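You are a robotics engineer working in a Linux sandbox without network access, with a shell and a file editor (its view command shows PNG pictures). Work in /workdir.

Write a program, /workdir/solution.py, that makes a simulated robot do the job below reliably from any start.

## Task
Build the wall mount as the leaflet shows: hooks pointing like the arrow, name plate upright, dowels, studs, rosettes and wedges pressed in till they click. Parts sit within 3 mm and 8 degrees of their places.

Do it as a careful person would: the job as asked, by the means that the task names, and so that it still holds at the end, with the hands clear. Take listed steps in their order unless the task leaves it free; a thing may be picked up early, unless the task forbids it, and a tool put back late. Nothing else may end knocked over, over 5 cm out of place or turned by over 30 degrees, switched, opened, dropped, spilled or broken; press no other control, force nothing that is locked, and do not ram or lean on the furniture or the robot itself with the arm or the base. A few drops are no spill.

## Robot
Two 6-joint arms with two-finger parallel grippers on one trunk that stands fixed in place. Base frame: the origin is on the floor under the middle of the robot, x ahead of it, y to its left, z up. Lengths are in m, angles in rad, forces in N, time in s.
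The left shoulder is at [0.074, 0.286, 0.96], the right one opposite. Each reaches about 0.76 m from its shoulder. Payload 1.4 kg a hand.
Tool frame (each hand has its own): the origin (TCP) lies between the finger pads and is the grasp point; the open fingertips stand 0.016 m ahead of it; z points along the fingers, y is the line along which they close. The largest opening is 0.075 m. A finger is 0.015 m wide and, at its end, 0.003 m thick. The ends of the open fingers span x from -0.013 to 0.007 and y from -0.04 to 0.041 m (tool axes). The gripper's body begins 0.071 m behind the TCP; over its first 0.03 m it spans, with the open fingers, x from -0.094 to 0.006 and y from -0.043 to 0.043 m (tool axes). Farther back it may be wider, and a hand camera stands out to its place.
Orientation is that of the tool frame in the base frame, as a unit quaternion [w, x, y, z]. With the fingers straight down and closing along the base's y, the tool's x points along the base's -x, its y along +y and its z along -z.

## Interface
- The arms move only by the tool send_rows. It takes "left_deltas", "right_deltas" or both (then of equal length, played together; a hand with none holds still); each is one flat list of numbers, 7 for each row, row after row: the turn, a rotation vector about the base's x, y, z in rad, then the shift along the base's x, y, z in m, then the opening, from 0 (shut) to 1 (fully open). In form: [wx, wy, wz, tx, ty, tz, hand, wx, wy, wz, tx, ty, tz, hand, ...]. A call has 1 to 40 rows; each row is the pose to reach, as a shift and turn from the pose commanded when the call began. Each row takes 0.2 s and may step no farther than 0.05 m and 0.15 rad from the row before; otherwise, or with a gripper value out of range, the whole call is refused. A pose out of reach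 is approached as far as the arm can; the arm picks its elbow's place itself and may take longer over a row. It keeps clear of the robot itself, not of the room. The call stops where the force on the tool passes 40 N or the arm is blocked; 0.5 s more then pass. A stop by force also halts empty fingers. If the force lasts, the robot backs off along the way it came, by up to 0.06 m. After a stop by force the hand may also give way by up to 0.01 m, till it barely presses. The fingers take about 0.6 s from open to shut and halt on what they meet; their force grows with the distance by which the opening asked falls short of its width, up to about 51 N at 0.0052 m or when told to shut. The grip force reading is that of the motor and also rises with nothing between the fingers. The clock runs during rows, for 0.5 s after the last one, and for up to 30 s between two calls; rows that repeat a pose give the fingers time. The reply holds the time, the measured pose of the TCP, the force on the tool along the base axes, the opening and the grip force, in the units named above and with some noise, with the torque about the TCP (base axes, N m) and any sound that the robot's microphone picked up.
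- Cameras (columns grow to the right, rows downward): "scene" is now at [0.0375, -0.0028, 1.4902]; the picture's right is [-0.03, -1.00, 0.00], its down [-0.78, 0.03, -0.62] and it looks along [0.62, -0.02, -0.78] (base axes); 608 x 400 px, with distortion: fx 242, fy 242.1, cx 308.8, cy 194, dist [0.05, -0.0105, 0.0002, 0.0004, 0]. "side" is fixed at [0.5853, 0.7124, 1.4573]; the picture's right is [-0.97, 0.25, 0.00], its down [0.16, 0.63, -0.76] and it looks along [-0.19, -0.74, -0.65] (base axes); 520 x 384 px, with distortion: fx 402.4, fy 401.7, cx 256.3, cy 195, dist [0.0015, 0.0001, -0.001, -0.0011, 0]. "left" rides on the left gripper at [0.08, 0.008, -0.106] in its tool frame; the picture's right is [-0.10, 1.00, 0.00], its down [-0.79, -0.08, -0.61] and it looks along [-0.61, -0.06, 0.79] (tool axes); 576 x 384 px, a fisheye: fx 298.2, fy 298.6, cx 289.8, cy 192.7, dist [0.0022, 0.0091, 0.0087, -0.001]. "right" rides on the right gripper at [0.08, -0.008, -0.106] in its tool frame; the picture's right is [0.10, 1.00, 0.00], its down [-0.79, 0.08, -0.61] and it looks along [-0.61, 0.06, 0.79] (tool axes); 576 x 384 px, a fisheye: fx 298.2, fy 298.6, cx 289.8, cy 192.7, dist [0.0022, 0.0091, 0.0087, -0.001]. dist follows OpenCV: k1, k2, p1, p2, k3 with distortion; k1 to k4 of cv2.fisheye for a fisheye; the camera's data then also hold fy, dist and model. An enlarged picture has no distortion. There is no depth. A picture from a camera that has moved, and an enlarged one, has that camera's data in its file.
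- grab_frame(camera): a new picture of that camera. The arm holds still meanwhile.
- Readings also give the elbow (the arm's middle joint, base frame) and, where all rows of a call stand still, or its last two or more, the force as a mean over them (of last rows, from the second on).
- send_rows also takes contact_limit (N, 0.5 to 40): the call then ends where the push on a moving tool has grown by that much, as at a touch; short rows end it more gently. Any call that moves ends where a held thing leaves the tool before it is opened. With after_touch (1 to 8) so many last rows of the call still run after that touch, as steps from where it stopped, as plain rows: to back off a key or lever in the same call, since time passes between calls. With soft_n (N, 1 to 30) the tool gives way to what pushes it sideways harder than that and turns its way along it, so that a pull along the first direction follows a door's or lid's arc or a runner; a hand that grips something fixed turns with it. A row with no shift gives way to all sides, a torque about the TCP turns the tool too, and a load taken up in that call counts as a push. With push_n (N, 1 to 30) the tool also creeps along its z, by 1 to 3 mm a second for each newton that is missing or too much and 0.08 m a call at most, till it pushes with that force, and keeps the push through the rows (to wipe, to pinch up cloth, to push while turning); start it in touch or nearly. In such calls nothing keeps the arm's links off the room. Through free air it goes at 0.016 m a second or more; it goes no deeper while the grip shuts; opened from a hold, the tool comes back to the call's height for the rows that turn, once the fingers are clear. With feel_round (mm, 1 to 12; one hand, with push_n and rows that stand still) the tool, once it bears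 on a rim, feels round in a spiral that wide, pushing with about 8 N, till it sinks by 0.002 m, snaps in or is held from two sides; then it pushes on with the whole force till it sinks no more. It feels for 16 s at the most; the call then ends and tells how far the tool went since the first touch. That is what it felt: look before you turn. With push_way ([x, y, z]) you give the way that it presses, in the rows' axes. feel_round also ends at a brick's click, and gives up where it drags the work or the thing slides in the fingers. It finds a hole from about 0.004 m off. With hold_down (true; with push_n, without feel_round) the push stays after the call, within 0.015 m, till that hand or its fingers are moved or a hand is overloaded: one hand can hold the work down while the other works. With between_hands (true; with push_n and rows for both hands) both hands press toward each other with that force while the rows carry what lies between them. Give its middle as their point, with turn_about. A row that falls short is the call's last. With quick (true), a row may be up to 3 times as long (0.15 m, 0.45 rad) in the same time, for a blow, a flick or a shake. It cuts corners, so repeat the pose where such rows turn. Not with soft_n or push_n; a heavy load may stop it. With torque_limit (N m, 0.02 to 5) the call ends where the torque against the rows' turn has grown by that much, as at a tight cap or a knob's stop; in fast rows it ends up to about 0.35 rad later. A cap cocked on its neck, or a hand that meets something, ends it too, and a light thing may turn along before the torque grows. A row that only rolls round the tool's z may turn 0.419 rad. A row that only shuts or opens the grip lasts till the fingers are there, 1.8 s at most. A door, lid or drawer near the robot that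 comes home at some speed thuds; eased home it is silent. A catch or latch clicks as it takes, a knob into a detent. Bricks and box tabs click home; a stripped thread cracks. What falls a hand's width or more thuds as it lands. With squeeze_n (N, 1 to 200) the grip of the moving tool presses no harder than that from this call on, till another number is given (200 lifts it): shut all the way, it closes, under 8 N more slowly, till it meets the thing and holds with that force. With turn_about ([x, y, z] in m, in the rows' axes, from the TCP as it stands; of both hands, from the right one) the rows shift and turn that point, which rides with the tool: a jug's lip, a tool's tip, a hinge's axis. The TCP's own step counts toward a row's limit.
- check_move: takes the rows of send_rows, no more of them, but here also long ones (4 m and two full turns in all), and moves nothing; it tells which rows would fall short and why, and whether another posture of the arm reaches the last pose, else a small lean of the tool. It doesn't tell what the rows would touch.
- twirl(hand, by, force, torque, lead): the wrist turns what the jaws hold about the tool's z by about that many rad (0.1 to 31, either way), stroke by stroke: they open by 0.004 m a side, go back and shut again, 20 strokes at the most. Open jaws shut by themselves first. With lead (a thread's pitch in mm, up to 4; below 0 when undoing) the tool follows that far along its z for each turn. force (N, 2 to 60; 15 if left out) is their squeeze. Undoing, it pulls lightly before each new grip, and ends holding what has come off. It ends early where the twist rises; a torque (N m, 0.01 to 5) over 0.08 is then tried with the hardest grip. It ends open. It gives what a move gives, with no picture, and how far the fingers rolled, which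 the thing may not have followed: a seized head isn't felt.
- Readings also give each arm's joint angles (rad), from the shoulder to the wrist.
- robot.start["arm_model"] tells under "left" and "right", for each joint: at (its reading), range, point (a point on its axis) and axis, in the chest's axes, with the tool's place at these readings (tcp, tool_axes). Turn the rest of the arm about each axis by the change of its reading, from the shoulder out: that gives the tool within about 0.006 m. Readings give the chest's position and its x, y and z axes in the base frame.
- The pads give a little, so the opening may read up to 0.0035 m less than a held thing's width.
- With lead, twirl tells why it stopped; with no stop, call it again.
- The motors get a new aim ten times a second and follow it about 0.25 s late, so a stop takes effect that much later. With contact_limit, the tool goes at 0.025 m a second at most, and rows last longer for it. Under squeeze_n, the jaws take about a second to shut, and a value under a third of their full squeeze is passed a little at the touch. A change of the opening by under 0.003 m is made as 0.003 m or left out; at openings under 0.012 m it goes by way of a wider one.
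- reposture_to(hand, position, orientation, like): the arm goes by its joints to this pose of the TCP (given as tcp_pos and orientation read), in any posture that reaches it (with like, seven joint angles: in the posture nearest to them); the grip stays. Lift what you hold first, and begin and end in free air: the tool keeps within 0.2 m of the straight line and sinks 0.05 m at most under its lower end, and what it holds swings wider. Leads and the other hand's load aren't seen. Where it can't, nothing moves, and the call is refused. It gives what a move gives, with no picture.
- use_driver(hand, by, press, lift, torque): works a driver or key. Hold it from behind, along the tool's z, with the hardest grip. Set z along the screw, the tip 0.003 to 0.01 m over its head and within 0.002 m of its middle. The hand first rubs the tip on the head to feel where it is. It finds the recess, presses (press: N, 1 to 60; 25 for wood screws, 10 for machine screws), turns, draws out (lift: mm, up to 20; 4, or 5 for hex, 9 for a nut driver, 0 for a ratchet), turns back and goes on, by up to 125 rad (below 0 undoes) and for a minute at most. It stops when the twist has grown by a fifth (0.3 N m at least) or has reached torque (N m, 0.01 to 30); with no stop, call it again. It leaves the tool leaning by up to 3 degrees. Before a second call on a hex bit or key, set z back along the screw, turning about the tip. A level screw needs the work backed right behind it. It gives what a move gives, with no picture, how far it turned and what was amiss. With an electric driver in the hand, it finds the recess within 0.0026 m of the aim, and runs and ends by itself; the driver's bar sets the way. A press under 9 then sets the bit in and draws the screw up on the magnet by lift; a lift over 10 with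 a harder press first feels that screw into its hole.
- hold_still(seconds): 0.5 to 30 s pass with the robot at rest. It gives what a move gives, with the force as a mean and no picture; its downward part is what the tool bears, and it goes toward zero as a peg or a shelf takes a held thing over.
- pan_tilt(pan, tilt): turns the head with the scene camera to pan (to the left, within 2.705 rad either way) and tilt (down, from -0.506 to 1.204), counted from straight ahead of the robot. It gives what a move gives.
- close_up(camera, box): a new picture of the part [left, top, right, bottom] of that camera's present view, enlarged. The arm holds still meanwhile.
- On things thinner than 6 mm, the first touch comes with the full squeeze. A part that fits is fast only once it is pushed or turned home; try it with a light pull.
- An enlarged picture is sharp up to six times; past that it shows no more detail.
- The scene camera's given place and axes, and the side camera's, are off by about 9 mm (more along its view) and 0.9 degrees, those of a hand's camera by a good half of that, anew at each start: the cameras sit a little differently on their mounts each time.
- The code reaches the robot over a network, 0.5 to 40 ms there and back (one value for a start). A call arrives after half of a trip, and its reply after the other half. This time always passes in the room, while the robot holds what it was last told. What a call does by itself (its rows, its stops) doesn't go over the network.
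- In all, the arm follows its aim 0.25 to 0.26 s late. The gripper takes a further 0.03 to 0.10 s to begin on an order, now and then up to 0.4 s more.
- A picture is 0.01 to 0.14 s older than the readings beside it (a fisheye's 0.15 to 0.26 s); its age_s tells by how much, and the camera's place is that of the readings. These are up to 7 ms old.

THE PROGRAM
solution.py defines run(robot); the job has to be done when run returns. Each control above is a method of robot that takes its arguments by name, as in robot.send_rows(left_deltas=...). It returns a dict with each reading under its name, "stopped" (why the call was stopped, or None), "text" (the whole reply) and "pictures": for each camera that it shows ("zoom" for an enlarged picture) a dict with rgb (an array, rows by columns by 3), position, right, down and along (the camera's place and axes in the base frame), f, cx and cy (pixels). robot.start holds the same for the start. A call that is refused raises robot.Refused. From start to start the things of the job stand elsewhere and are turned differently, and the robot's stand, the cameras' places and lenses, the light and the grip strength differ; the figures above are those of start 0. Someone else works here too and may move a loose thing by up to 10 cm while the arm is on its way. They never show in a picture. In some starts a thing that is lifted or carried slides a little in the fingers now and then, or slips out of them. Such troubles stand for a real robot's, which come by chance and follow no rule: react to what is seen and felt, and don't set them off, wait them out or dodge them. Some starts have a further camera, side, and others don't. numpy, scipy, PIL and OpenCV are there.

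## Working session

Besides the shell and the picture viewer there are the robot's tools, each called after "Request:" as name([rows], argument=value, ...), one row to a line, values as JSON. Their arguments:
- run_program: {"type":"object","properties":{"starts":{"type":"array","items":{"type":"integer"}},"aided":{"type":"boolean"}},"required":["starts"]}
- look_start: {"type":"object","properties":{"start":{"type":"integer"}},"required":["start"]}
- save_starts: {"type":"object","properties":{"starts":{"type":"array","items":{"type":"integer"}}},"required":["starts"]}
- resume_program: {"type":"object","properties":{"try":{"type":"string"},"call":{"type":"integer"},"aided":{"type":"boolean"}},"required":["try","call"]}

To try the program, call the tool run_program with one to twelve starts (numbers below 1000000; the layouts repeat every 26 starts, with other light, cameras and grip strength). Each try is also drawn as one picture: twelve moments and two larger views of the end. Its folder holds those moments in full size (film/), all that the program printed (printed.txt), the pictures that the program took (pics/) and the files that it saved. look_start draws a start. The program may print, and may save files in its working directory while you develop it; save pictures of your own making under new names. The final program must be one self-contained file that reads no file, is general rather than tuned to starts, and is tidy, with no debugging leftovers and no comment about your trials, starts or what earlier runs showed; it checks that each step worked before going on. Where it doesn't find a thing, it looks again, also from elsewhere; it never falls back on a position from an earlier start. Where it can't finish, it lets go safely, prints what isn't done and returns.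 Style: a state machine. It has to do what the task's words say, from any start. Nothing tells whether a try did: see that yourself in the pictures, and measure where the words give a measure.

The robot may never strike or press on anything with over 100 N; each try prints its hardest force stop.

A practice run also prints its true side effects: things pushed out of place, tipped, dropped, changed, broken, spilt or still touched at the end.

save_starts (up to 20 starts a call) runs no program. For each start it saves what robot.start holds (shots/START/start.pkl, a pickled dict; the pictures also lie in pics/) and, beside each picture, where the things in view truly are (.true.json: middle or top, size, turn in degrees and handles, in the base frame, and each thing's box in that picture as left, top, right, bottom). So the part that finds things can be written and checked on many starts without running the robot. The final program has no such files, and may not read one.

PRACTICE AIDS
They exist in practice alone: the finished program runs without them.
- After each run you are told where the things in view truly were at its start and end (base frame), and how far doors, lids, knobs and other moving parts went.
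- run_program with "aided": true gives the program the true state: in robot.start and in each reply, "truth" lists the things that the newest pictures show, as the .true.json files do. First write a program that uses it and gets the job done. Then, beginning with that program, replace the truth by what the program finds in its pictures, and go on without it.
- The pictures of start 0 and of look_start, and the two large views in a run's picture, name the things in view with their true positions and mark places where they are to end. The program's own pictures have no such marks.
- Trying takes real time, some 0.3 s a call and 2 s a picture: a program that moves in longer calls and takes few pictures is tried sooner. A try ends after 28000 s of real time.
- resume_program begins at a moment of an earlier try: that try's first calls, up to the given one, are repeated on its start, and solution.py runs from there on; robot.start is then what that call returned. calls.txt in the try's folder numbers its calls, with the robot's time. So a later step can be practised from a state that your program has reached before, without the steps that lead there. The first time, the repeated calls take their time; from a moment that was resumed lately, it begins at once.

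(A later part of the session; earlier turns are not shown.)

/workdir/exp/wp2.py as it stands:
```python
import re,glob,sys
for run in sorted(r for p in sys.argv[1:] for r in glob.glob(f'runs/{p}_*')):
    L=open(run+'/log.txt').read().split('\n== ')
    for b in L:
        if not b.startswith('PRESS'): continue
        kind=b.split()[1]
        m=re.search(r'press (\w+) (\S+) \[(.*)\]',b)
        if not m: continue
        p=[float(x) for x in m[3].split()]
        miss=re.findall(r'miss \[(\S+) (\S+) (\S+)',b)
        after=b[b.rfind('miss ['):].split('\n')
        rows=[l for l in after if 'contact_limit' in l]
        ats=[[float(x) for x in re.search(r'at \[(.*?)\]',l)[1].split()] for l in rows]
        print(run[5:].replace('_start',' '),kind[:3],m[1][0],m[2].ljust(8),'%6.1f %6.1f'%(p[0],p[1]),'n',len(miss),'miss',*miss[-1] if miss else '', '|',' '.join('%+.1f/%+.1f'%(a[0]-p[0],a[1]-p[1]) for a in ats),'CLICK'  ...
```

```bash
cd /workdir; ls runs | tail -20; for s in 20 21 22 23 24 25; do echo "== $s snaps $(grep -c 'heard: snap' runs/033_start$s/log.txt) pops $(grep -c 'heard: pop' runs/033_start$s/log.txt)"; grep -E "SAY" runs/033_start$s/log.txt | cut -c1-200; done
```

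```text
025_start86
026_start86
027_start86
028_start86
029_start86
030_start86
031_start86
032_start105
032_start109
032_start110
032_start112
032_start113
032_start116
032_start118
033_start20
033_start21
033_start22
033_start23
033_start24
033_start25
== 20 snaps 12 pops 0
SAY Done.
== 21 snaps 12 pops 0
SAY No hand can take the dowel as it lies.
SAY Done.
== 22 snaps 12 pops 0
SAY push: the hook stops short
SAY align: the hand or the wedge met something on the way down
SAY align: the hand or the wedge met something on the way down
SAY align: the hand or the wedge met something on the way down
SAY The wedge is not where it was taken to be.
SAY The wedge is not where it was taken to be.
SAY The wedge is not where it was taken to be.
SAY approach: the wedge has moved
SAY enter: the wedge does not go in
SAY enter: the wedge does not go in
SAY align: the fingers are 0.0 mm apart, which is not the part's width
SAY The wedge has left the fingers.
SAY approach: the wedge has moved
SAY approach: the wedge has moved
SAY The wedge is not where it was taken to be.
SAY approach: the wedge has moved
SAY Done.
== 23 snaps 12 pops 0
SAY Done.
== 24 snaps 12 pops 0
SAY The hook is not where it was taken to be.
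SAY Done.
== 25 snaps 12 pops 0
SAY The batten is not where it was taken to be.
SAY align: the hand or the plate met something on the way down
SAY carry: the right hand did not get through: stopped in row 15 (right hand): the force on the tool passed its limit at 40 N (the readings are from after the stop); the commanded pose is now the meas
SAY Done.
```

```bash
cd /workdir; wc -l src/*.py; python3 exp/wp2.py 033 | cut -c1-200 | head -80
```

```text
    19 src/00_head.py
    98 src/05_dev.py
    69 src/10_poses.py
   191 src/20_shapes.py
   224 src/30_views.py
    82 src/40_tray.py
   121 src/42_parts.py
    61 src/43_relief.py
    99 src/45_gripper.py
   168 src/46_grips.py
   192 src/50_arms.py
   343 src/55_finding.py
   297 src/58_planning.py
   234 src/60_rig.py
   189 src/62_holding.py
   119 src/65_bench.py
   588 src/70_job.py
  3094 total
033 20 stu r +20/-75    -2.9   29.2 n 4 miss 1.1 0.0 1.8 | +0.0/+2.7 CLICK 
033 20 stu r +15/-75    -1.9  -32.5 n 3 miss 0.4 0.5 2.9 | +2.3/-1.0 CLICK 
033 20 wed r +15/-90    23.0  -76.0 n 4 miss 0.5 0.1 0.8 | +1.2/+3.5 CLICK 
033 20 wed l +32/-81    20.8   73.9 n 2 miss -0.7 0.5 0.2 | +0.3/+0.6 CLICK 
033 21 stu l -16/76     -2.3  -30.9 n 2 miss -0.3 -0.3 -1.3 | +0.5/+0.1 CLICK 
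033 21 wed l +15/90     23.0   76.0 n 2 miss -0.1 -0.5 1.0 | +1.2/-2.5 CLICK 
033 21 wed l +33/-82    19.6  -77.3 n 2 miss 0.7 -0.3 0.2 | +1.7/-0.6 CLICK 
033 22 dow l +25/58     76.4   79.4 n 1 miss -0.2 0.2 2.1 | +2.7/-4.5 +3.4/-4.2 +4.0/-4.3 no 
033 22 dow l +25/75     75.0   77.1 n 4 miss -0.7 -0.2 -0.7 | +3.4/+0.1 +3.7/-0.6 +4.1/+0.1 no 
033 22 dow l +25/75     75.0   77.1 n 3 miss 0.2 -0.3 -0.4 | +2.9/-1.8 +3.1/-1.3 +4.4/-1.5 no 
033 22 dow l +25/75     75.0   77.1 n 4 miss 0.2 -0.7 0.9 | +2.9/-2.4 +3.4/-2.7 +1.2/+0.5 CLICK 
033 22 wed r +18/87     23.0  -72.2 n 2 miss 0.0 0.8 1.9 | +2.5/-1.5 +2.8/-1.0 CLICK 
033 22 wed l +18/-87    23.0   72.2 n 4 miss -0.3 -0.5 -0.9 | +0.9/+0.6 CLICK 
033 23 wed r +22/86     22.0   77.8 n 3 miss 0.4 0.1 0.4 | +2.8/-1.9 +2.2/-1.6 CLICK 
033 23 wed r +10/90     23.9  -74.0 n 3 miss -0.7 0.6 1.5 | -0.1/-0.3 CLICK 
033 24 stu r +10/-75    -1.1   29.7 n 2 miss 0.2 -0.0 0.0 | +0.1/+1.7 CLICK 
033 24 wed l +25/-85    22.0   72.8 n 4 miss 0.1 -0.4 1.4 | +2.0/+2.7 CLICK 
033 24 wed r +15/90     23.0  -74.0 n 3 miss -0.9 0.0 -1.6 | +0.6/-2.5 CLICK 
033 25 stu r +15/-60    -1.5   29.0 n 4 miss -0.6 0.9 -0.4 | +1.7/+3.8 CLICK 
033 25 ros r +11/-29     2.1 -137.0 n 3 miss 0.4 0.8 -0.1 | +1.1/+2.9 CLICK 
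033 25 wed r +10/-90    23.9  -76.0 n 2 miss -0.1 0.2 -0.4 | +1.8/+2.8 CLICK 
033 25 wed l +22/-86    22.0   72.2 n 3 miss 0.3 0.6 0.3 | +1.8/-0.3 CLICK 
```

```bash
cd /workdir; cat src/70_job.py
```

```text
# ---------------------------------------------------------------- the job

State = enum.Enum("State", "PREPARE SURVEY CALIBRATE PLAN SEARCH EXAMINE APPROACH GRASP CARRY ALIGN DRAW ENTER PUSH "
                           "RELEASE CHECK PRESS SHOVE RECOVER FINISH")
# Tool poses of the left hand from which its camera sees the tray: place, yaw and tilt in degrees.
CALIBRATION_POSES = [((-0.1, 0.1, 0.17), 0, 35), ((-0.08, 0.12, 0.15), -80, 10), ((-0.12, 0, 0.16), -30, 20),
                     ((-0.1, 0.25, 0.15), 60, 15), ((-0.05, 0.3, 0.14), 0, 30)]
SEARCH_POSES = [((-0.02, 0.1, 0.2), 0, 0), ((0, 0.36, 0.2), 0, 0), ((0.1, 0.3, 0.2), 0, 15),
                ((-0.1, 0.2, 0.2), -80, 0), ((-0.1, 0.45, 0.2), 60, 0)]
# How far along the line of sight, where the camera is least sure, a part is aimed off at each try to enter.
ENTRY_OFFSETS = np.array([0, 0, 0, -0.8, 0.8, -1.6, 1.6]) * MM
# How far behind its middle, away from the hook, a wedge is pressed at each try.
WEDGE_OFFSETS = np.array([3.2, 2.2, 4.2, 1.5, 3.2, 2.2]) * MM
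MOST_SETBACKS = 60


class Job:
    """The state machine. Each state is a method that returns the next state; whatever goes wrong leads to RECOVER."""

    def __init__(self, robot):
        self.rig = Rig(robot)
        self.bench = None
        self.arm = self.part = self.transfer = self.target = self.held = self.in_hand = self.intended = None
        self.drifts = []
        self.setbacks = 0.0
        self.tries = Counter()

    def run(self):
        state = State.PREPARE
        state = resumed(self, state)  # dev
        while state:
            log("==", state.name, self.part and self.part.kind.name, "%.0f s, cpu %.0f, %d MB" % (time.time() - STARTED, time.process_time(), __import__("resource").getrusage(0).ru_maxrss / 1000))  # dev
            checkpoint(self, state)  # dev
            try:
                state = getattr(self, state.name.lower())()
            except Exception as trouble:
                self.note(f"{state.name.lower()}: {trouble}")
                if not isinstance(trouble, Trouble): log("CRASH", __import__("traceback").format_exc())  # dev
                state = None if state is State.FINISH else State.RECOVER if self.bench else State.FINISH
            if state and self.setbacks > MOST_SETBACKS + (0 if self.held is None else 5):
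                state = State.FINISH

    def note(self, setback):
        print(setback)
        self.setbacks += 1

    # ------------------------------------------------------------ looking

    def look(self, pressing=False):
        held = [] if self.held is None else [(self.part.kind.shape, self.held)]
        return self.rig.look(self.arm, self.bench.things(self.part if held else None), held, pressing)

    def fingers_in(self, view):
        """The gripper's shape and pose in a view of the hand's camera."""
        return gripper_shape(round(self.arm.gap / MM)), view.pose @ inverse(self.arm.mount)

    def hiding(self, view, part):
        """What may hide a part in a view of the hand's camera: the fingers, the tray, and other parts."""
        near = [other for other in self.bench.parts if other is not part
                and np.linalg.norm(other.middle - view.eye) < np.linalg.norm(part.middle - view.eye) + 0.1]
        return [self.fingers_in(view), (TRAY, np.eye(4)), *shapes_of(near)]

    def shows(self, view, part):
        return share_shown(view, part.kind.shape, part.pose, self.hiding(view, part)) > 0.35

    def refit(self, part, wide, earlier=()):
        """Finds a part that stands by itself anew in a view of the hand's camera. Returns whether it is there."""
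        close, others = self.rig.look_closely(self.arm, wide, part), self.hiding(wide, part)
        support, T = fit_at_rest(part, close, others, earlier, self.bench.open_places())
        log("refit", part.kind.name, short(difference(T, part.pose)), support, "at", (T[:3, 3] / MM).round(1))  # dev
        snap("refit", close, [(part.kind.shape, T)], others=others)  # dev
        if support < (FAIR if earlier or part.place or part.kind is HOOK
                      else max(SURE - 0.06 * self.bench.doubted(part.kind), FAIR)):
            return False
        if part.place and T[2, 3] < part.place.pose[2, 3]:
            sight = wide.eye - part.middle
            T = shifted(T, sight * (part.place.pose - T)[2, 3] / max(sight[2], 0.04))
        part.pose, part.seen_closely, part.doubtful = T, True, False
        return True

    def look_at_held(self, pressing=False):
        """Finds the part in the fingers anew, unless other parts hide it, and sets its pose. Returns the wide view."""
        if abs(self.held_width() - self.transfer.width) > 3 * MM:
            raise Trouble(f"the fingers are {self.arm.gap / MM:.1f} mm apart, which is not the part's width")
        view, part = self.look(pressing), self.part
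        shape, tool, others = part.kind.shape, self.fingers_in(view)[1], self.hiding(view, part)
        part.pose = tool @ self.held
        shown = share_shown(view, shape, part.pose, others) / (share_shown(view, shape, part.pose, others[:2]) + 0.01)
        if shown < 0.48:
            log("held hidden", shown, "at", (part.pose[:3, 3] / MM).round(1))  # dev
            return view
        close, others[0] = self.rig.look_closely(self.arm, view, part), (gripper_shape(round(self.arm.gap / MM) + 0.8), tool)
        still = self.in_hand and keeps_still(close, self.in_hand, shape, part.pose, others[0])
        support, T = fit_in_fingers(close, shape, part.pose, tool, others, still, pressing, 0.3 * (1 - shown))
        self.in_hand = close
        log("held", short(difference(inverse(tool) @ T, self.held)), support, shown, "still" if still else "moved", "at", (T[:3, 3] / MM).round(1), "axis", (T[:2, 2] / DEG).round(1))  # dev
        snap("held", close, [(part.kind.shape, T)], others=others)  # dev
        if support > 0.35:
            part.pose, self.held = T, inverse(tool) @ T
        elif not pressing:
            raise Trouble(f"the {part.kind.name} does not show in the fingers as it should")
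        return view

    def held_width(self):
        return self.arm.gap + 1.5 * MM

    def look_from(self, arm, place, yaw, tilt):
        """Takes the arm to a pose that is given for the left hand. Returns its camera's view, or None."""
        self.take(arm)
        T = tool_pose(np.multiply(place, (1, arm.side, 1)), yaw * DEG * arm.side, tilt * DEG)
        self.rig.travel(arm, arm.within_reach(T), self.bench.relief(), FULL_GAP)
        if not arm.mount_known:
            self.rig.find_fingers(arm)
        return self.look() if arm.mount_known else None

    def take_stock(self, view, around, reach, hints=()):
        """Takes stock of the parts within that distance of a point, by a view of the hand's camera."""
        flat = mosaic([view], *(around[:2, None] + (-reach, reach)), grain=0.5 * MM)
        self.bench.take_stock(flat, [self.fingers_in(view)], hints)

    def look_around(self, view):
        """Looks for the part in the rest of this view, since it is not where it was taken to be."""
        part, bench = self.part, self.bench
        self.note(f"The {part.kind.name} is not where it was taken to be.")
        bench.parts.remove(part)
        bench.doubts.append(part)
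        bench.failures.append(self.arm.tool)
        missing = bench.missing(part.kind)
        self.take_stock(view, part.middle, 0.16, [part.middle])
        return State.PLAN if bench.missing(part.kind) < missing else State.SURVEY

    def check_guides(self, view):
        """Makes sure that the parts through and along which the held one is to go are in their places."""
        for guide in self.bench.guides_of(self.target.place):
            if self.shows(view, guide):
                T, weights = fit_pose([view], guide.kind.shape, guide.pose, likely_moves(1 * MM, 1e-5, 1e-4, 1 * DEG),
                                      self.hiding(view, guide), (4 * MM, 2 * MM, 0.8 * MM))
                log("guide", guide.kind.name, short(difference(T, guide.place.pose)), len(weights), weights.mean())  # dev
                if weights.mean() > 0.25:
                    guide.pose = guide.pose if guide.kind is HOOK else T
                elif not self.tries[guide, self.target.place]:
                    self.tries[guide, self.target.place] += 1
                    raise Trouble(f"the {guide.kind.name} does not show in its place")

    # ------------------------------------------------------------ moving

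    def take(self, arm):
        """Makes this the working arm, with the other one out of its way."""
        self.arm = arm
        for other in self.rig.arms:
            if other is not arm:
                self.rig.park(other, self.bench.relief)

    def plate_is_off(self):
        """Whether the held part is a stud for which the plate's hole lies too far beside the board's."""
        place = self.target.place
        return (self.part.kind is STUD and np.linalg.norm(self.bench.play_at(place)[:2]) > 1.3 * MM
                and self.tries["draw", place] < 5)

    def goal(self):
        """The pose in which the held part is to be let go; a stud has to pass both the plate and the board."""
        play = self.bench.play_at(self.target.place)
        if self.part.kind is STUD and not self.plate_is_off():
            play = np.clip(0.3 * play, -0.4 * MM, 0.4 * MM)
        return nudged(self.target.pose, play)

    def over_mouth(self, height):
        """The held part's pose at that height over the one in which it begins to enter."""
        goal, place = self.goal(), self.target.place
        if place:
            return shifted(goal, place.mouth(height)[:3, 3] - self.target.pose[:3, 3])
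        depth = -self.bench.relief(self.part).grown(2).clearance(apply(goal, self.part.kind.shape.skin))
        return shifted(goal, EZ * (max(depth, 0) + height))

    def allowance(self, view):
        """How far to aim beside the mouth: against the drift of tries that were blocked, and toward the wrist, from
        under which the tool swings away when a peg touches the rim."""
        part = self.part
        swing = 0.004 * ((self.arm.tool @ WRIST)[:3] - part.middle) * is_round(part.kind)
        guess = unit((part.middle - view.eye) * (1, 1, 0)) * ENTRY_OFFSETS[len(self.drifts)]
        return (guess - 0.8 * np.mean(self.drifts or [-swing / 0.8], axis=0)) * (1, 1, 0)

    def choose_release(self, places):
        """Plans anew where to let go of the part as it now lies in the fingers."""
        target = plan_release(self.transfer, self.held, places, self.bench.surroundings(self.part))
        if target is None:
            raise Trouble(f"there is no room to put the {self.part.kind.name} down as it is held")
        self.target = target
        self.setbacks += 0.25
        log("release at", self.target.pose[:3, 3] / MM, lean(self.target.tool), bool(self.target.place))  # dev
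        return State.CARRY

    def press_down(self, tool, clicks):
        for force in (17, 24, 30) if clicks else (2,):
            self.rig.bear(self.arm, tool, force)
            if self.rig.clicked:
                break

    def let_go(self, play):
        """Opens the fingers and draws them back from the part."""
        self.held = None
        self.rig.glide(self.arm, self.arm.tool @ pose(-EZ * self.transfer.retreat), wait=2,
                       opening=min((self.transfer.width + 2 * play) / FULL_GAP, 1.0))

    def set_down(self):
        """Lowers what the hand holds till it meets something, and lets it go."""
        arm = self.arm
        room = self.bench.relief(self.part).clearance(apply(arm.tool, hand_points(arm.gap)))
        self.rig.glide(arm, shifted(arm.aim, -EZ * max(room - 2 * MM, 0)), stride=3 * MM, contact_limit=8)
        self.let_go(4 * MM)

    def hover(self, arm, down, height):
        """Brings the shut fingers to that height over a pose in which they touch a part, steering by the camera."""
        self.take(arm)
        self.intended, goal = down, shifted(down, EZ * height)
        self.rig.travel(arm, arm.raised(goal, goal[2, 3] + 0.025), self.bench.relief(), 0.0)
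        self.rig.clicked = False
        self.look()
        back = arm.run_up(goal, self.bench.relief().grown(2), hand_points(0.0))
        for share in (0.8, 0.5, 0.5, 0.5):
            if self.rig.creep(arm, goal, back, contact_limit=15):
                raise Trouble(f"the fingers met something above the {self.part.kind.name}")
            self.look()
            arm.make_up(goal, share)
            log("miss", short(difference(arm.tool, goal)))  # dev
            if np.linalg.norm((arm.tool - goal)[:2, 3]) < 0.9 * MM:
                break

    def after_push(self):
        """A click tells that the part is home; without one, it takes a look."""
        if not (self.part.place.clicks and self.rig.clicked):
            return State.CHECK
        self.part.pose, self.part.home = self.part.place.pose, True
        log("placed", self.part.kind.name, "clicked")  # dev
        return State.SURVEY

    # ------------------------------------------------------------ states

    def prepare(self):
        """Finds the tray and the leaflet with the head camera."""
        if self.bench is None:
            for arm in self.rig.arms:
                self.rig.follow(arm, [arm.parked])
        for pan, tilt in ((0.0, 1.0), (0.1, 0.9), (-0.1, 1.1)):
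            self.rig.call("pan_tilt", pan=pan, tilt=tilt)
            if self.rig.find_tray():
                self.bench = Bench(self.rig.arms, find_leaflet(self.rig.head), self.bench and self.bench.parts)
                return State.SURVEY
        raise Trouble("the tray is not to be seen")

    def survey(self):
        """Takes stock of the parts with the head camera."""
        self.part = self.intended = None
        self.take(None)
        view = self.rig.overview()
        if view is None:
            self.note("The tray is not where it was seen.")
            return State.PREPARE
        self.bench.take_stock(view)
        return State.PLAN if all(arm.calibrated for arm in self.rig.arms) else State.CALIBRATE

    def calibrate(self):
        """Learns how each arm's readings err, from views of the tray."""
        for arm in self.rig.arms:
            for lookout in CALIBRATION_POSES * 2:
                if not arm.calibrated:
                    self.look_from(arm, *lookout)
            if not arm.calibrated:
                raise Trouble(f"the {arm.hand} hand's camera does not find the tray or the fingers")
        self.bench.ground = self.bench.fixed_things(self.rig.arms)
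        return State.PLAN

    def plan(self):
        """Chooses the part to be dealt with next, and what to do with it."""
        bench, places = self.bench, self.bench.open_places()
        self.transfer = None
        while self.rig.pops:
            bench.loosen_near(self.rig.pops.pop())
        self.part = next((part for part in bench.parts if part.doubtful), None)
        if self.part:
            return State.EXAMINE
< truncated lines 282-308 >
        if sweep == 4:
            self.note(f"No loose {kind.name} is to be seen.")
            return State.FINISH
        view = self.look_from(self.rig.arms[sweep % 2], *SEARCH_POSES[turn])
        self.take_stock(view, self.arm.tool[:3, 3], 0.25)
        return State.SURVEY if turn == len(SEARCH_POSES) - 1 else State.PLAN

    def examine(self):
        """Takes a hand's camera to where it sees the part well."""
        self.tries["examine", self.part] += 1
        self.setbacks += 0.25
        found = plan_look(self.part, self.rig.arms, self.bench.surroundings())
        if found is None or self.tries["examine", self.part] > 8:
            self.part.seen_closely, self.part.doubtful = True, False
            return State.PLAN
        arm, self.intended = found
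        log("examine", arm.hand, lean(self.intended), self.intended[:3, 3] / MM)  # dev
        self.take(arm)
        self.rig.travel(arm, self.intended, self.bench.relief(), FULL_GAP)
        return State.CHECK

    def approach(self):
        """Comes down to the part in two steps, and finds it anew at each."""
        arm, part, source = self.transfer.arm, self.part, self.transfer.source
        self.take(arm)
        self.intended = source.tool
        behind = inverse(source.pose) @ source.tool @ pose(-EZ * self.transfer.retreat)
        T = part.pose @ behind
        self.rig.travel(arm, arm.raised(T, T[2, 3] + 0.05), self.bench.relief(), self.transfer.width + 2 * source.play)
        view = self.look()
        if not self.shows(view, part):
            if not part.seen_closely:
                return State.EXAMINE
        elif not self.refit(part, view):
            return self.look_around(view)
        if self.bench.place_taken_by(part):
            return State.CHECK
        far, turn = apart(part.pose, source.pose)
        if far > 4 * MM or turn > 8 * DEG:
            self.setbacks += 0.25
            return State.PLAN
        T = part.pose
        if self.rig.glide(arm, T @ behind, contact_limit=20) and self.rig.creep(arm, T @ behind, contact_limit=15):
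            raise Trouble("the hand met something above the part")
        near = self.look()
        if self.shows(near, part) and not self.refit(part, near, [view]):
            return self.look_around(near)
        if apart(part.pose, T)[0] > 4 * MM:
            raise Trouble(f"the {part.kind.name} has moved")
        return State.GRASP

    def grasp(self):
        """Brings the fingers round the part, shuts them, and keeps a picture of how it lies between them."""
        arm, part = self.arm, self.part
        grip = inverse(self.transfer.source.pose) @ self.transfer.source.tool
        goal = part.pose @ grip
        for attempt in range(3):
            if self.rig.creep(arm, goal, -goal[:3, 2] * 7 * MM if attempt else None, contact_limit=15):
                raise Trouble(f"the fingers met something beside the {part.kind.name}")
            view = self.look()
            miss = apart(arm.tool, goal)[0]
            log("miss", short(difference(arm.tool, goal)))  # dev
            if miss < 1.4 * MM:
                break
            arm.make_up(goal, 0.7)
        if miss > 3 * MM:
            raise Trouble(f"the fingers stay {miss / MM:.0f} mm short of their place on the {part.kind.name}")
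        self.rig.set_gap(arm, 0)
        if abs(self.held_width() - self.transfer.width) > 3 * MM:
            self.let_go(self.transfer.source.play)
            part.doubtful = True
            raise Trouble(f"the fingers did not shut on the {part.kind.name} as planned")
        self.held, self.in_hand = pinched(inverse(arm.tool) @ part.pose, grip), self.rig.look_closely(arm, view, part)
        snap("grasp", self.in_hand, [(part.kind.shape, arm.tool @ self.held)], others=self.hiding(view, part))  # dev
        self.tries["recover"] = 0
        return State.CARRY

    def carry(self):
        """Takes the part over its target, high enough for the camera to see it past the other parts."""
        arm, relief, skin = self.arm, self.bench.relief(self.part), self.part.kind.shape.skin
        poses = shifted(self.over_mouth(14 * MM), np.outer(np.arange(4) * 15 * MM, EZ))
        tools = poses @ inverse(self.held)
        sights = [relief.openness(tool[None, :3] @ CAMERA, apply(T, skin[::7]))[0] for T, tool in zip(poses, tools)]
        best = (np.minimum(sights, 0.85) - (arm.margin(tools) < 0.05)).argmax()
        self.intended = self.target.tool
        DROP[0] = self.part.kind.name  # dev
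        self.rig.travel(arm, tools[best], relief, load=apply(self.held, skin[::len(skin) // 300 + 1]),
                        leaving=[arm.raised(arm.tool, arm.tool[2, 3] + 0.022)])
        self.drifts = []
        return State.ALIGN

    def align(self):
        """Brings the part down to just over its mouth, steering by the camera."""
        arm, part, place = self.arm, self.part, self.target.place
        height = (1.2 if place and not place.travel else 3) * MM
        relief, aimed = self.bench.relief(part).grown(2), None
        for attempt in range(8):
            view = self.look_at_held()
            far, turn = apart(self.target.pose @ inverse(self.held), self.target.tool)
            if far > 3.5 * MM or turn > 4 * DEG:
                return self.choose_release(self.bench.open_places() if place else [])
            if place and attempt < 2:
                self.check_guides(view)
            goal = shifted(self.over_mouth(height), self.allowance(view))
            miss = difference(part.pose, goal)
            log("miss", short(miss))  # dev
            if attempt and fits_mouth(part.kind, miss, (0.85 + 0.15 * attempt) * (1 if place else 2)):
                arm.lag, self.rig.clicked = difference(arm.aim, arm.tool), False
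                return State.DRAW if self.plate_is_off() else State.ENTER
            if attempt:
                arm.make_up(aimed, 0.8 if attempt == 1 else 0.5)
            aimed = goal @ inverse(self.held)
            if not attempt:
                back = arm.run_up(aimed, relief, np.vstack([hand_points(arm.gap), apply(self.held, part.kind.shape.skin)]))
            if self.rig.creep(arm, aimed, back, contact_limit=12):
                raise Trouble(f"the hand or the {part.kind.name} met something on the way down")
        raise Trouble(f"the {part.kind.name} stays {np.linalg.norm(miss[:2]) / MM:.1f} mm off its aim")

    def draw(self):
        """Dips a stud into the plate's hole, and draws that over the hole in the board."""
        arm, place = self.arm, self.target.place
        self.tries["draw", place] += 1
        off = self.bench.play_at(place)[:3]
        dipped = shifted(arm.aim, EZ * (BOARD + 3 * MM - self.part.pose[2, 3]))
        drawn = shifted(dipped, -off - unit(off) * 0.4 * MM * self.tries["draw", place])
        log("draw", off / MM)  # dev
        self.rig.glide(arm, dipped, drawn, stride=1 * MM, contact_limit=12)
        self.rig.glide(arm, shifted(arm.aim, EZ * 0.02), stride=3 * MM)
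        return State.ALIGN

    def enter(self):
        """Lowers the part gently as far as it goes without a push, and looks whether it went in."""
        arm, part, place, start = self.arm, self.part, self.target.place, self.part.pose
        rim = place.last_rim if place else self.over_mouth(0)[2, 3]
        low = max(self.goal()[2, 3], place.pose[2, 3] + 4 * MM if place and place.clicks else -1)
        if place and not place.travel and start[2, 3] < rim + 2.5 * MM:
            return State.RELEASE
        if rim - low < 3 * MM:
            return State.PUSH
        self.rig.glide(arm, shifted(arm.aim, EZ * (low - MM - start[2, 3])), stride=1.5 * MM, contact_limit=12)
        self.look_at_held(pressing=True)
        if part.pose[2, 3] < rim - 2.2 * MM:
            return State.RELEASE if place and self.goal()[2, 3] > max(place.pose[2, 3] + MM, part.pose[2, 3] - 3 * MM) else State.PUSH
        log("BLOCKED")  # dev
        self.rig.glide(arm, shifted(arm.tool, EZ * (self.over_mouth(10 * MM) - part.pose)[2, 3]), stride=3 * MM)
        self.drifts.append(np.clip((part.pose - start)[:3, 3], -MM, MM))
        if len(self.drifts) == len(ENTRY_OFFSETS):
            raise Trouble(f"the {part.kind.name} does not go in")
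        return State.ALIGN

    def push(self):
        """Takes the part all the way down, harder each time until it clicks."""
        part, place, goal = self.part, self.target.place, self.goal()
        clicks, before = place and place.clicks and goal[2, 3] < place.pose[2, 3] + MM, part.pose[2, 3]
        self.press_down(goal @ inverse(self.held), clicks)
        if not (clicks and self.rig.clicked):
            self.look_at_held(pressing=True)
            if place and not place.clicks and min(before, part.pose[2, 3]) > goal[2, 3] + 3 * MM:
                raise Trouble(f"the {part.kind.name} stops short")
        return State.RELEASE

    def release(self):
        """Lets the part go. One that has gone in without a click is still to be pressed."""
        part, place = self.part, self.target.place
        self.let_go(self.target.play)
        if part.kind is PLATE: FAKE[0] = False  # dev
        if place:
            part.place, part.pose, self.tries["press", place] = place, place.holding(part.pose), 0
            return State.PRESS if place.clicks and not self.rig.clicked else self.after_push()
        fall = self.bench.relief(part).clearance(apply(self.target.pose, part.kind.shape.skin))
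        part.pose = nudged(shifted(self.target.pose, -EZ * fall * (fall > 3 * MM)),
                           difference(part.pose, self.target.pose) * (1, 1, 0, 0, 0, 1))
        return State.CHECK

    def check(self):
        """Looks how the part has come to rest. One that seems to have left its place is looked at from elsewhere too."""
        part, bench, untouched = self.part, self.bench, self.part.doubtful
        view = self.look()
        if not self.shows(view, part):
            bench.failures.append(self.arm.tool)
            return State.EXAMINE
        seen = self.refit(part, view)
        place = part.place or bench.place_taken_by(part)
        if seen and place and bench.stands_in(part, place):
            log("off by", short(difference(place.nearest(part.pose), place.pose)))  # dev
            part.place, part.pose = place, place.holding(part.pose)
            down = part.pose[2, 3] < place.pose[2, 3] + 1.5 * MM
            part.home = down and (not place.clicks or self.tries["press", place] >= 4)
            log("placed", part.kind.name, short(difference(part.pose, place.pose)), "home", part.home)  # dev
        elif part.place and self.tries["doubt", part] < 2 - seen:
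            self.tries["doubt", part] += 1
            bench.failures.append(self.arm.tool)
            return State.EXAMINE
        elif not seen:
            return self.look_around(view)
        elif place:
            self.note(f"The {part.kind.name} is off its place.")
            part.place, part.home = None, False
        self.tries["doubt", part] = self.tries["examine", part] = 0
        return State.PLAN if untouched or part.place and not part.home else State.SURVEY

    def press(self):
        """Presses a part home with the shut fingers; a wedge with their flat side toward its hook."""
        part, place = self.part, self.part.place
        self.tries["press", place] += 1
        proud, found = max(part.pose[2, 3] - place.pose[2, 3], 0), None
        top = apply(part.pose, EZ * part.kind.shape.corners[:, 2].max()) - EZ * proud
        if self.tries["press", place] <= len(WEDGE_OFFSETS):
            arms, surroundings = self.rig.arms, self.bench.surroundings(part)
            found = (plan_touch(top - EX * WEDGE_OFFSETS[self.tries["press", place] - 1], arms, surroundings, yaws=(-90, 90))
                     if part.kind is WEDGE else plan_touch(top, arms, surroundings))
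        if found is None:
            self.note(f"The {part.kind.name} cannot be pressed home.")
            return State.FINISH
        arm, down = found
        log("press", arm.hand, lean(down), down[:3, 3] / MM)  # dev
        self.hover(arm, down, proud + 3 * MM)
        self.press_down(down, True)
        self.rig.glide(arm, shifted(down, EZ * (proud + 0.03)))
        return self.after_push()

    def shove(self):
        """Moves a part that no hand can take as it lies, with the shut fingers."""
        part, kind = self.part, self.bench.open_places()[0].kind
        self.note(f"No hand can take the {part.kind.name} as it lies.")
        self.tries["shove", kind] += 1
        found = plan_shove(part, self.rig.arms, self.bench.surroundings(part))
        if self.tries["shove", kind] > 12:
            return State.FINISH
        if found is None:
            part.seen_closely = False
            return State.SURVEY
        arm, down, stroke, force = found
        log("shove", arm.hand, lean(down), down[:3, 3] / MM, stroke / MM, force, "from", part.middle / MM)  # dev
        self.hover(arm, down, part.skin[:, 2].max() + 3 * MM - apply(down, EZ * TIP)[2])
        self.rig.bear(arm, down, force, stroke)
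        self.rig.glide(arm, shifted(arm.tool, EZ * 0.03 - unit(stroke) * 5 * MM))
        self.bench.failures.append(down)
        part.pose, part.seen_closely, part.doubtful = shifted(part.pose, stroke - unit(stroke) * 4 * MM), False, True
        return State.SURVEY

    def recover(self):
        """Finds a safe way to be rid of what the hand holds, and goes back to looking."""
        arm, part = self.arm, self.part
        if self.intended is not None:
            self.bench.failures.append(self.intended)
            self.intended = None
        if self.held is None:
            return State.SURVEY
        self.tries["recover"] += 1
        for guide in self.bench.guides_of(self.target.place) if self.target.place else ():
            guide.doubtful = True
        self.rig.set_gap(arm, 0)
        if arm.gap < 2 * MM:
            print(f"The {part.kind.name} has left the fingers.")
            self.held, part.pose, part.seen_closely = None, self.transfer.source.pose, False
            self.bench.failures.append(self.transfer.source.tool)
            return State.SURVEY
        self.transfer = self.transfer._replace(width=self.held_width())
        if self.tries["recover"] < 3:
            return self.choose_release([])
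        self.set_down()
        part.pose, part.seen_closely = self.transfer.source.pose, False
        return State.SURVEY

    def finish(self):
        """Tells what is left undone, and takes the hands away."""
        parts = self.bench.parts if self.bench else []
        left = Counter(place.kind.name for place in PLACES if not any(p.place is place and p.home for p in parts))
        inspect(self)  # dev
        print("Not done: " + ", ".join(f"{count} x {name}" for name, count in left.items()) if left else "Done.")
        if self.held is not None:
            self.set_down()
        if self.bench:
            self.take(None)
        return None


def run(robot):
    Job(robot).run()
```

```bash
cd /workdir; grep -n -E "SAY|^state|STATE|final" runs/033_start25/log.txt | head -10; head -c 1500 runs/033_start25/log.txt
```

```text
509:SAY The batten is not where it was taken to be.
739:SAY align: the hand or the plate met something on the way down
747:SAY carry: the right hand did not get through: stopped in row 15 (right hand): the force on the tool passed its limit at 40 N (the readings are from after the stop); the commanded pose is now the measured one
2239:   final dowel [-0.2 -0.2 -0.8 | -0.0 0.4 0.0] 0.835
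2240:   final batten [-1.0 -0.3 0.9 | -1.7 0.0 0.3] 0.712
2242:   final plate [0.1 0.1 -0.1 | -0.4 0.4 -0.3] 0.791
2244:   final stud [-0.2 -0.4 0.1 | -0.0 0.3 -0.0] 0.761
2246:   final rosette [-0.8 -0.3 1.2 | 0.1 -0.3 -0.0] 0.842
2248:   final hook [0.0 -0.2 0.3 | -0.2 -0.2 0.3] 0.778
2250:   final hook [0.7 -0.6 0.1 | -0.2 -0.5 0.2] 0.737
== PREPARE None 0 s, cpu 1, 147 MB
  #1 t3 left 10  at [ 199.7  428.9 1039.1] F [1.0, 0.2, 1.4] gap 75.0/0
     lag [-1.8 0.5 1.8 | 0.1 -0.1 0.1]
  #2 t5 right 9  at [ 198.1 -428.1 1041.4] F [0.7, 0.3, 0.3] gap 75.0/0
     lag [-0.3 -1.3 -0.5 | -0.0 0.2 0.5]
  #4 grab_frame scene
  #5 close_up scene
  #6 close_up scene
tray [ 0.539 -0.046  0.783] 0.462 0.826
== SURVEY None 14 s, cpu 4, 171 MB
  #7 close_up scene
  #8 close_up scene
  #9 close_up scene
  #10 close_up scene
  #11 grab_frame scene
tray at [-0.0 -0.0 0.0 | -0.0 0.0 0.0] 0.825
    batten [1.15]
    batten [1.34]
    hook [1.29, 0.84]
    hook [1.04, 0.84]
    hook [0.91, 0.84]
    hook [1.13, 0.84, 0.24, 0.15, 0.12, -0.01, -0.21, -0.36, -1.0, -1.0]
label 0.186
    plate [1.31]
    wedge [1.39]
    wedge [1.48]
    wedge [1.47]
    wedge [1.44]
    rosette [1.41]
    rosette [1.33]
    stud [1.19]
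    stud [1.28]
    dowel [1.06]
    dowel [1.1]
    dowel [1.24]
    dowel [1.25]
found batten 1.151 [ -20.1 -245.     7.2] [-0. -0.  1.] 0.057
found batten 1.335 [-20.1 245.    7.3] [-0.  0.  1.] -0.008
found hook 1.293 [-169.6  409.6   35.1] [ 0. -0.  1.] 135.299
found hook 1.04 [-70. 412.  35.] [ 0. -0.  1.] 11.369
found hook 0.912 [-44.  317.6  35. ] [-0. -0.  1.] 155.253
found hook 1.125 [-16.8 469.1  -1.5] [0.47 0.88 0.  ] 152.079
found plate 1.314 [-190.9   19.2    4.5] [0. 0. 1.] 87.251
found wedge 1.394 [  65.3 -378.3   18. ] [ 0. -0.  1.] -0.224
found wedge 1.485 [  -4.8 -378.3   18. ] [0. 0. 1.] 0.025
found we
```

```bash
cd /workdir; sed -n 690,800p runs/033_start25/log.txt | cut -c1-220; sed -n 2230,2260p runs/033_start25/log.txt | cut -c1-200
```

```text
== APPROACH plate 870 s, cpu 105, 453 MB
  #263 t447 right 24  at [-176.7   18.3   86.7] F [-0.3, 0.3, 0.4] gap 46.1/0
     lag [2.4 0.1 0.1 | -0.1 0.2 -0.1]
  #264 grab_frame right
look right False 816 0.798 [1.5 0.4 0.6 | 0.3 -0.3 0.1]
  #265 close_up right
label 0.194 0.0
refit plate [-0.3 -0.0 0.3 | 0.1 -0.1 -0.1] 0.657 at [-191.2   19.1    0.3]
  #266 t451 right 8 {'contact_limit': 20} at [-175.7   15.5   36.6] F [0.6, 0.7, -0.5] gap 46.1/0
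     lag [-0.2 2.4 0.0 | -0.2 -0.1 -0.1]
  #267 grab_frame right
look right False 642 0.818 [0.1 0.1 -0.1 | -0.1 -0.0 -0.1]
  #268 close_up right
refit plate [-0.0 -0.2 0.1 | -0.2 0.4 -0.0] 0.669 at [-191.3   18.9    0.4]
== GRASP plate 895 s, cpu 107, 453 MB
  #269 t454 right 9 {'contact_limit': 15} at [-177.9   17.2   20.8] F [-0.2, 0.1, 0.8] gap 46.1/0
     lag [-0.9 0.8 -1.7 | -0.0 0.0 -0.0]
  #270 grab_frame right
look right False 572 0.8 [1.2 -1.0 -0.2 | 0.0 0.1 -0.1]
miss [2.1 -1.9 1.6 | 0.0 0.0 -0.1]
  #271 t457 right 10 {'contact_limit': 15} at [-180.    18.2   19.2] F [0.6, 0.9, 0.1] gap 46.1/0
     lag [-0.2 1.2 -1.2 | 0.1 -0.1 0.0]
  #272 grab_frame right
look right False 570 0.809 [-0.2 -0.2 0.1 | -0.0 0.0 0.0]
miss [-0.3 -1.2 -0.0 | -0.1 0.1 -0.0]
  #273 t459 right 2  at [-179.4   18.4   19.4] F [-0.1, -0.5, -0.1] gap 30.9/51
     lag [-0.7 0.9 -1.4 | 0.1 -0.1 -0.1]
  #274 close_up right
== CARRY plate 910 s, cpu 108, 453 MB
  #275 t464 right 22  at [ -3.3 -14.9  51.8] F [-0.7, -0.1, -0.6] gap 30.9/51
     lag [3.3 1.0 0.5 | 0.2 0.0 -0.3]
== ALIGN plate 916 s, cpu 108, 453 MB
  #276 grab_frame right
look right False 353 0.57 [-3.5 -0.0 5.3 | 0.1 -0.4 -0.1]
  #277 close_up right
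held [-0.6 0.3 -0.1 | -0.6 -0.4 0.1] 0.777 0.988 still at [-6.4 -1.8 37.7] axis [-1.   0.5]
miss [-6.4 -1.8 17.5 | -0.5 -1.0 -0.0]
  #278 t467 right 12 {'contact_limit': 12} at [  3.  -15.4  32.6] F [3.3, 1.3, -0.8] gap 30.9/52
     lag [0.6 2.0 1.4 | 0.3 -0.3 -0.1]
  #279 grab_frame right
look right False 343 0.428 [1.7 -0.6 4.2 | 0.3 -0.7 0.3]
look right True 350 0.836 [-0.7 -3.6 6.9 | 0.8 -1.9 -0.1]
  #280 close_up right
held [-0.1 0.0 0.1 | -0.2 0.5 -0.1] 0.755 0.988 still at [-0.6 -5.6 25.4] axis [-1.8 -0.9]
miss [-0.6 -5.6 5.2 | 0.9 -1.8 0.0]
  #281 t470 right 11 {'contact_limit': 12} at [ 4.4 -9.7 43.8] F [-0.8, -0.3, 0.0] gap 30.9/51 stopped in row 8 (right hand): the force on the tool changed by as much as was asked; the commanded pose now lies on the row'
     lag [-6.0 -0.7 -13.4 | -1.1 1.5 0.4]
  #282 t472 right 9 {'contact_limit': 12} at [ 5.6 -8.2 43.6] F [1.6, 0.2, -1.3] gap 30.9/51 stopped in row 6 (right hand): the force on the tool changed by as much as was asked; the commanded pose now lies on the row's 
     lag [-7.3 -2.2 -13.0 | -1.3 1.9 0.3]
SAY align: the hand or the plate met something on the way down
== RECOVER plate 944 s, cpu 109, 453 MB
  #283 t473 right 2  at [ 5.5 -8.2 43.5] F [0.7, 0.6, -1.3] gap 30.9/51
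     lag [0.1 0.0 0.1 | 0.0 0.0 0.0]
release at [-104. -228.    0.] -10/-90 False
== CARRY plate 946 s, cpu 110, 453 MB
  #284 t477 right 17  at [ -80.4 -233.    74.6] F [-1.3, -1.3, 11.6] gap 30.9/51 stopped in row 15 (right hand): the force on the tool passed its limit at 40 N (the readings are from after the stop); the commanded pose i
     lag [-24.6 -7.8 -38.4 | -2.9 7.4 0.5]
SAY carry: the right hand did not get through: stopped in row 15 (right hand): the force on the tool passed its limit at 40 N (the readings are from after the stop); the commanded pose is now the measured one
== RECOVER plate 961 s, cpu 110, 453 MB
  #285 t478 right 2  at [ -94.9 -231.2   66.8] F [-3.9, 0.4, 0.4] gap 30.9/51 stopped in row 2 (right hand): the arm was blocked; the commanded pose is now the measured one
     lag [14.7 -1.9 6.3 | -0.3 -3.7 -0.4]
release at [-104. -228.    0.] -10/60 False
== CARRY plate 968 s, cpu 110, 453 MB
  #286 t485 right 28  at [ -90.1 -217.6   35.7] F [-0.6, 1.0, 0.7] gap 30.9/51
     lag [-7.3 0.7 -2.5 | -1.4 -1.4 0.5]
== ALIGN plate 979 s, cpu 111, 453 MB
  #287 grab_frame right
look right False 366 0.878 [3.0 1.6 -0.1 | 0.5 -0.2 -0.0]
  #288 close_up right
  slid? (2,) [-0.2 -0.2 0.8 | 3.1 -0.1 0.6] 0.661 ('[-0.2 0.2 -0.0 | 4.2 -1.1 0.2]', 0.54)
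held [0.3 0.1 -0.7 | -1.4 -2.7 -0.9] 0.661 0.988 moved at [ -94.3 -226.9   16.6] axis [ 1.1 -4.9]
miss [9.7 1.1 13.6 | 4.9 1.1 0.3]
  #289 t489 right 11 {'contact_limit': 12} at [ -93.2 -218.8   23. ] F [0.6, 0.0, -0.4] gap 30.9/51
     lag [-6.8 1.4 -2.1 | -1.2 -1.3 -0.1]
  #290 grab_frame right
look right False 381 0.871 [0.0 -0.8 -0.4 | 0.0 0.1 -0.1]
  #291 close_up right
held [-0.1 0.1 0.2 | -0.0 -0.8 0.3] 0.692 0.988 still at [ -97.6 -230.     4.1] axis [ 1.  -1.8]
miss [6.4 -2.0 1.1 | 1.8 1.0 -0.1]
  #292 t492 right 11 {'contact_limit': 12} at [ -97.2 -216.    21.3] F [0.5, -0.2, 0.0] gap 30.9/51
     lag [-8.0 0.8 -1.6 | -1.3 -1.4 0.3]
  #293 grab_frame right
look right False 361 0.872 [0.0 0.1 0.0 | 0.0 -0.1 0.1]
  #294 close_up right
held [-0.1 0.0 0.2 | 0.2 -0.3 0.1] 0.723 0.988 still at [-101.5 -227.6    2.5] axis [-0.  -0.5]
miss [2.5 0.4 -0.5 | 0.5 -0.0 -0.2]
  #295 t496 right 11 {'contact_limit': 12} at [ -98.3 -216.4   22.8] F [-0.7, 0.8, 1.0] gap 30.9/51
     lag [-7.3 1.1 -2.8 | -1.2 -1.3 0.4]
  #296 grab_frame right
look right False 369 0.876 [-0.2 -0.1 0.2 | 0.1 -0.1 -0.0]
  #297 close_up right
held [-0.0 0.0 0.1 | -0.1 -0.1 -0.0] 0.724 0.988 still at [-102.9 -228.2    4.3] axis [ 0.  -0.3]
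release at [-104. -228.    0.] -14/60 False
== CARRY plate 1008 s, cpu 114, 453 MB
  #298 t500 right 10  at [ -96.1 -215.2   32.5] F [-0.8, -0.1, 0.3] gap 30.9/51
     lag [-0.8 -0.3 -0.2 | -0.2 -0.1 0.0]
== ALIGN plate 1012 s, cpu 114, 453 MB
  #299 grab_frame right
look right False 373 0.871 [2.4 2.3 -0.1 | 0.5 -0.2 0.2]
  #300 close_up right
held [-0.0 0.0 0.0 | -0.2 -0.1 -0.0] 0.725 0.988 still at [-100.7 -225.2   13.9] axis [ 0.1 -0.8]
miss [3.3 2.8 10.9 | 0.8 0.1 0.1]
  #301 t503 right 11 {'contact_limit': 12} at [ -99.5 -217.7   20.8] F [-0.9, -0.8, 0.3] gap 30.9/51
     lag [0.3 -0.1 0.6 | -0.1 -0.1 -0.0]
  #302 grab_frame right
look right False 375 0.866 [0.3 -1.8 0.0 | -0.1 0.1 -0.2]
  #303 close_up right
held [-0.0 -0.1 0.0 | 0.5 -0.0 0.1] 0.748 0.988 still at [-104.1 -229.8    2.4] axis [-0.2  0.2]
miss [-0.1 -1.8 -0.6 | -0.2 -0.2 -0.2]
  #304 t507 right 11 {'contact_limit': 12} at [ -99.3 -217.1   21.1] F [0.8, -0.4, 0.3] gap 30.9/51
     lag [0.2 0.8 0.8 | 0.2 -0.0 -0.2]
  #885 grab_frame scene
tray at [0.1 0.0 -0.0 | 0.0 0.0 -0.0] 0.755
== PLAN None 2856 s, cpu 304, 467 MB
== FINISH None 2856 s, cpu 304, 467 MB
  #886 t1431 left 26  at [-61.8  88.4 151.9] F [-2.6, 1.7, -0.4] gap 75.0/0
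     lag [-5.2 0.3 -2.0 | 0.7 0.2 0.0]
  #887 grab_frame left
look left False 796 0.795 [-0.4 0.5 0.2 | 0.0 -0.1 -0.1]
  #888 close_up left
   final dowel [-0.2 -0.2 -0.8 | -0.0 0.4 0.0] 0.835
   final batten [-1.0 -0.3 0.9 | -1.7 0.0 0.3] 0.712
  #889 close_up left
   final plate [0.1 0.1 -0.1 | -0.4 0.4 -0.3] 0.791
  #890 close_up left
   final stud [-0.2 -0.4 0.1 | -0.0 0.3 -0.0] 0.761
  #891 close_up left
   final rosette [-0.8 -0.3 1.2 | 0.1 -0.3 -0.0] 0.842
  #892 close_up left
   final hook [0.0 -0.2 0.3 | -0.2 -0.2 0.3] 0.778
  #893 close_up left
   final hook [0.7 -0.6 0.1 | -0.2 -0.5 0.2] 0.737
  #894 close_up left
   final wedge [0.7 -0.4 2.3 | -0.8 -3.0 0.1] 0.725
  #895 close_up left
   final wedge [0.1 -0.2 1.3 | -0.2 -1.7 0.1] 0.712
  #896 t1439 left 25  at [-340.9  468.5  282.8] F [0.0, -0.3, 0.4] gap 75.0/0
     lag [5.9 1.3 2.6 | -0.5 -0.6 -0.1]
  #897 t1444 right 23  at [-42.  -69.4 153. ] F [4.3, 1.4, 1.0] gap 75.0/0
     lag [-1.0 -0.5 -2.9 | -0.2 0.2 -0.1]
  #898 grab_frame right
look right False 739 0.869 [1.8 -0.2 3.4 | 0.4 -1.0 -0.1]
```

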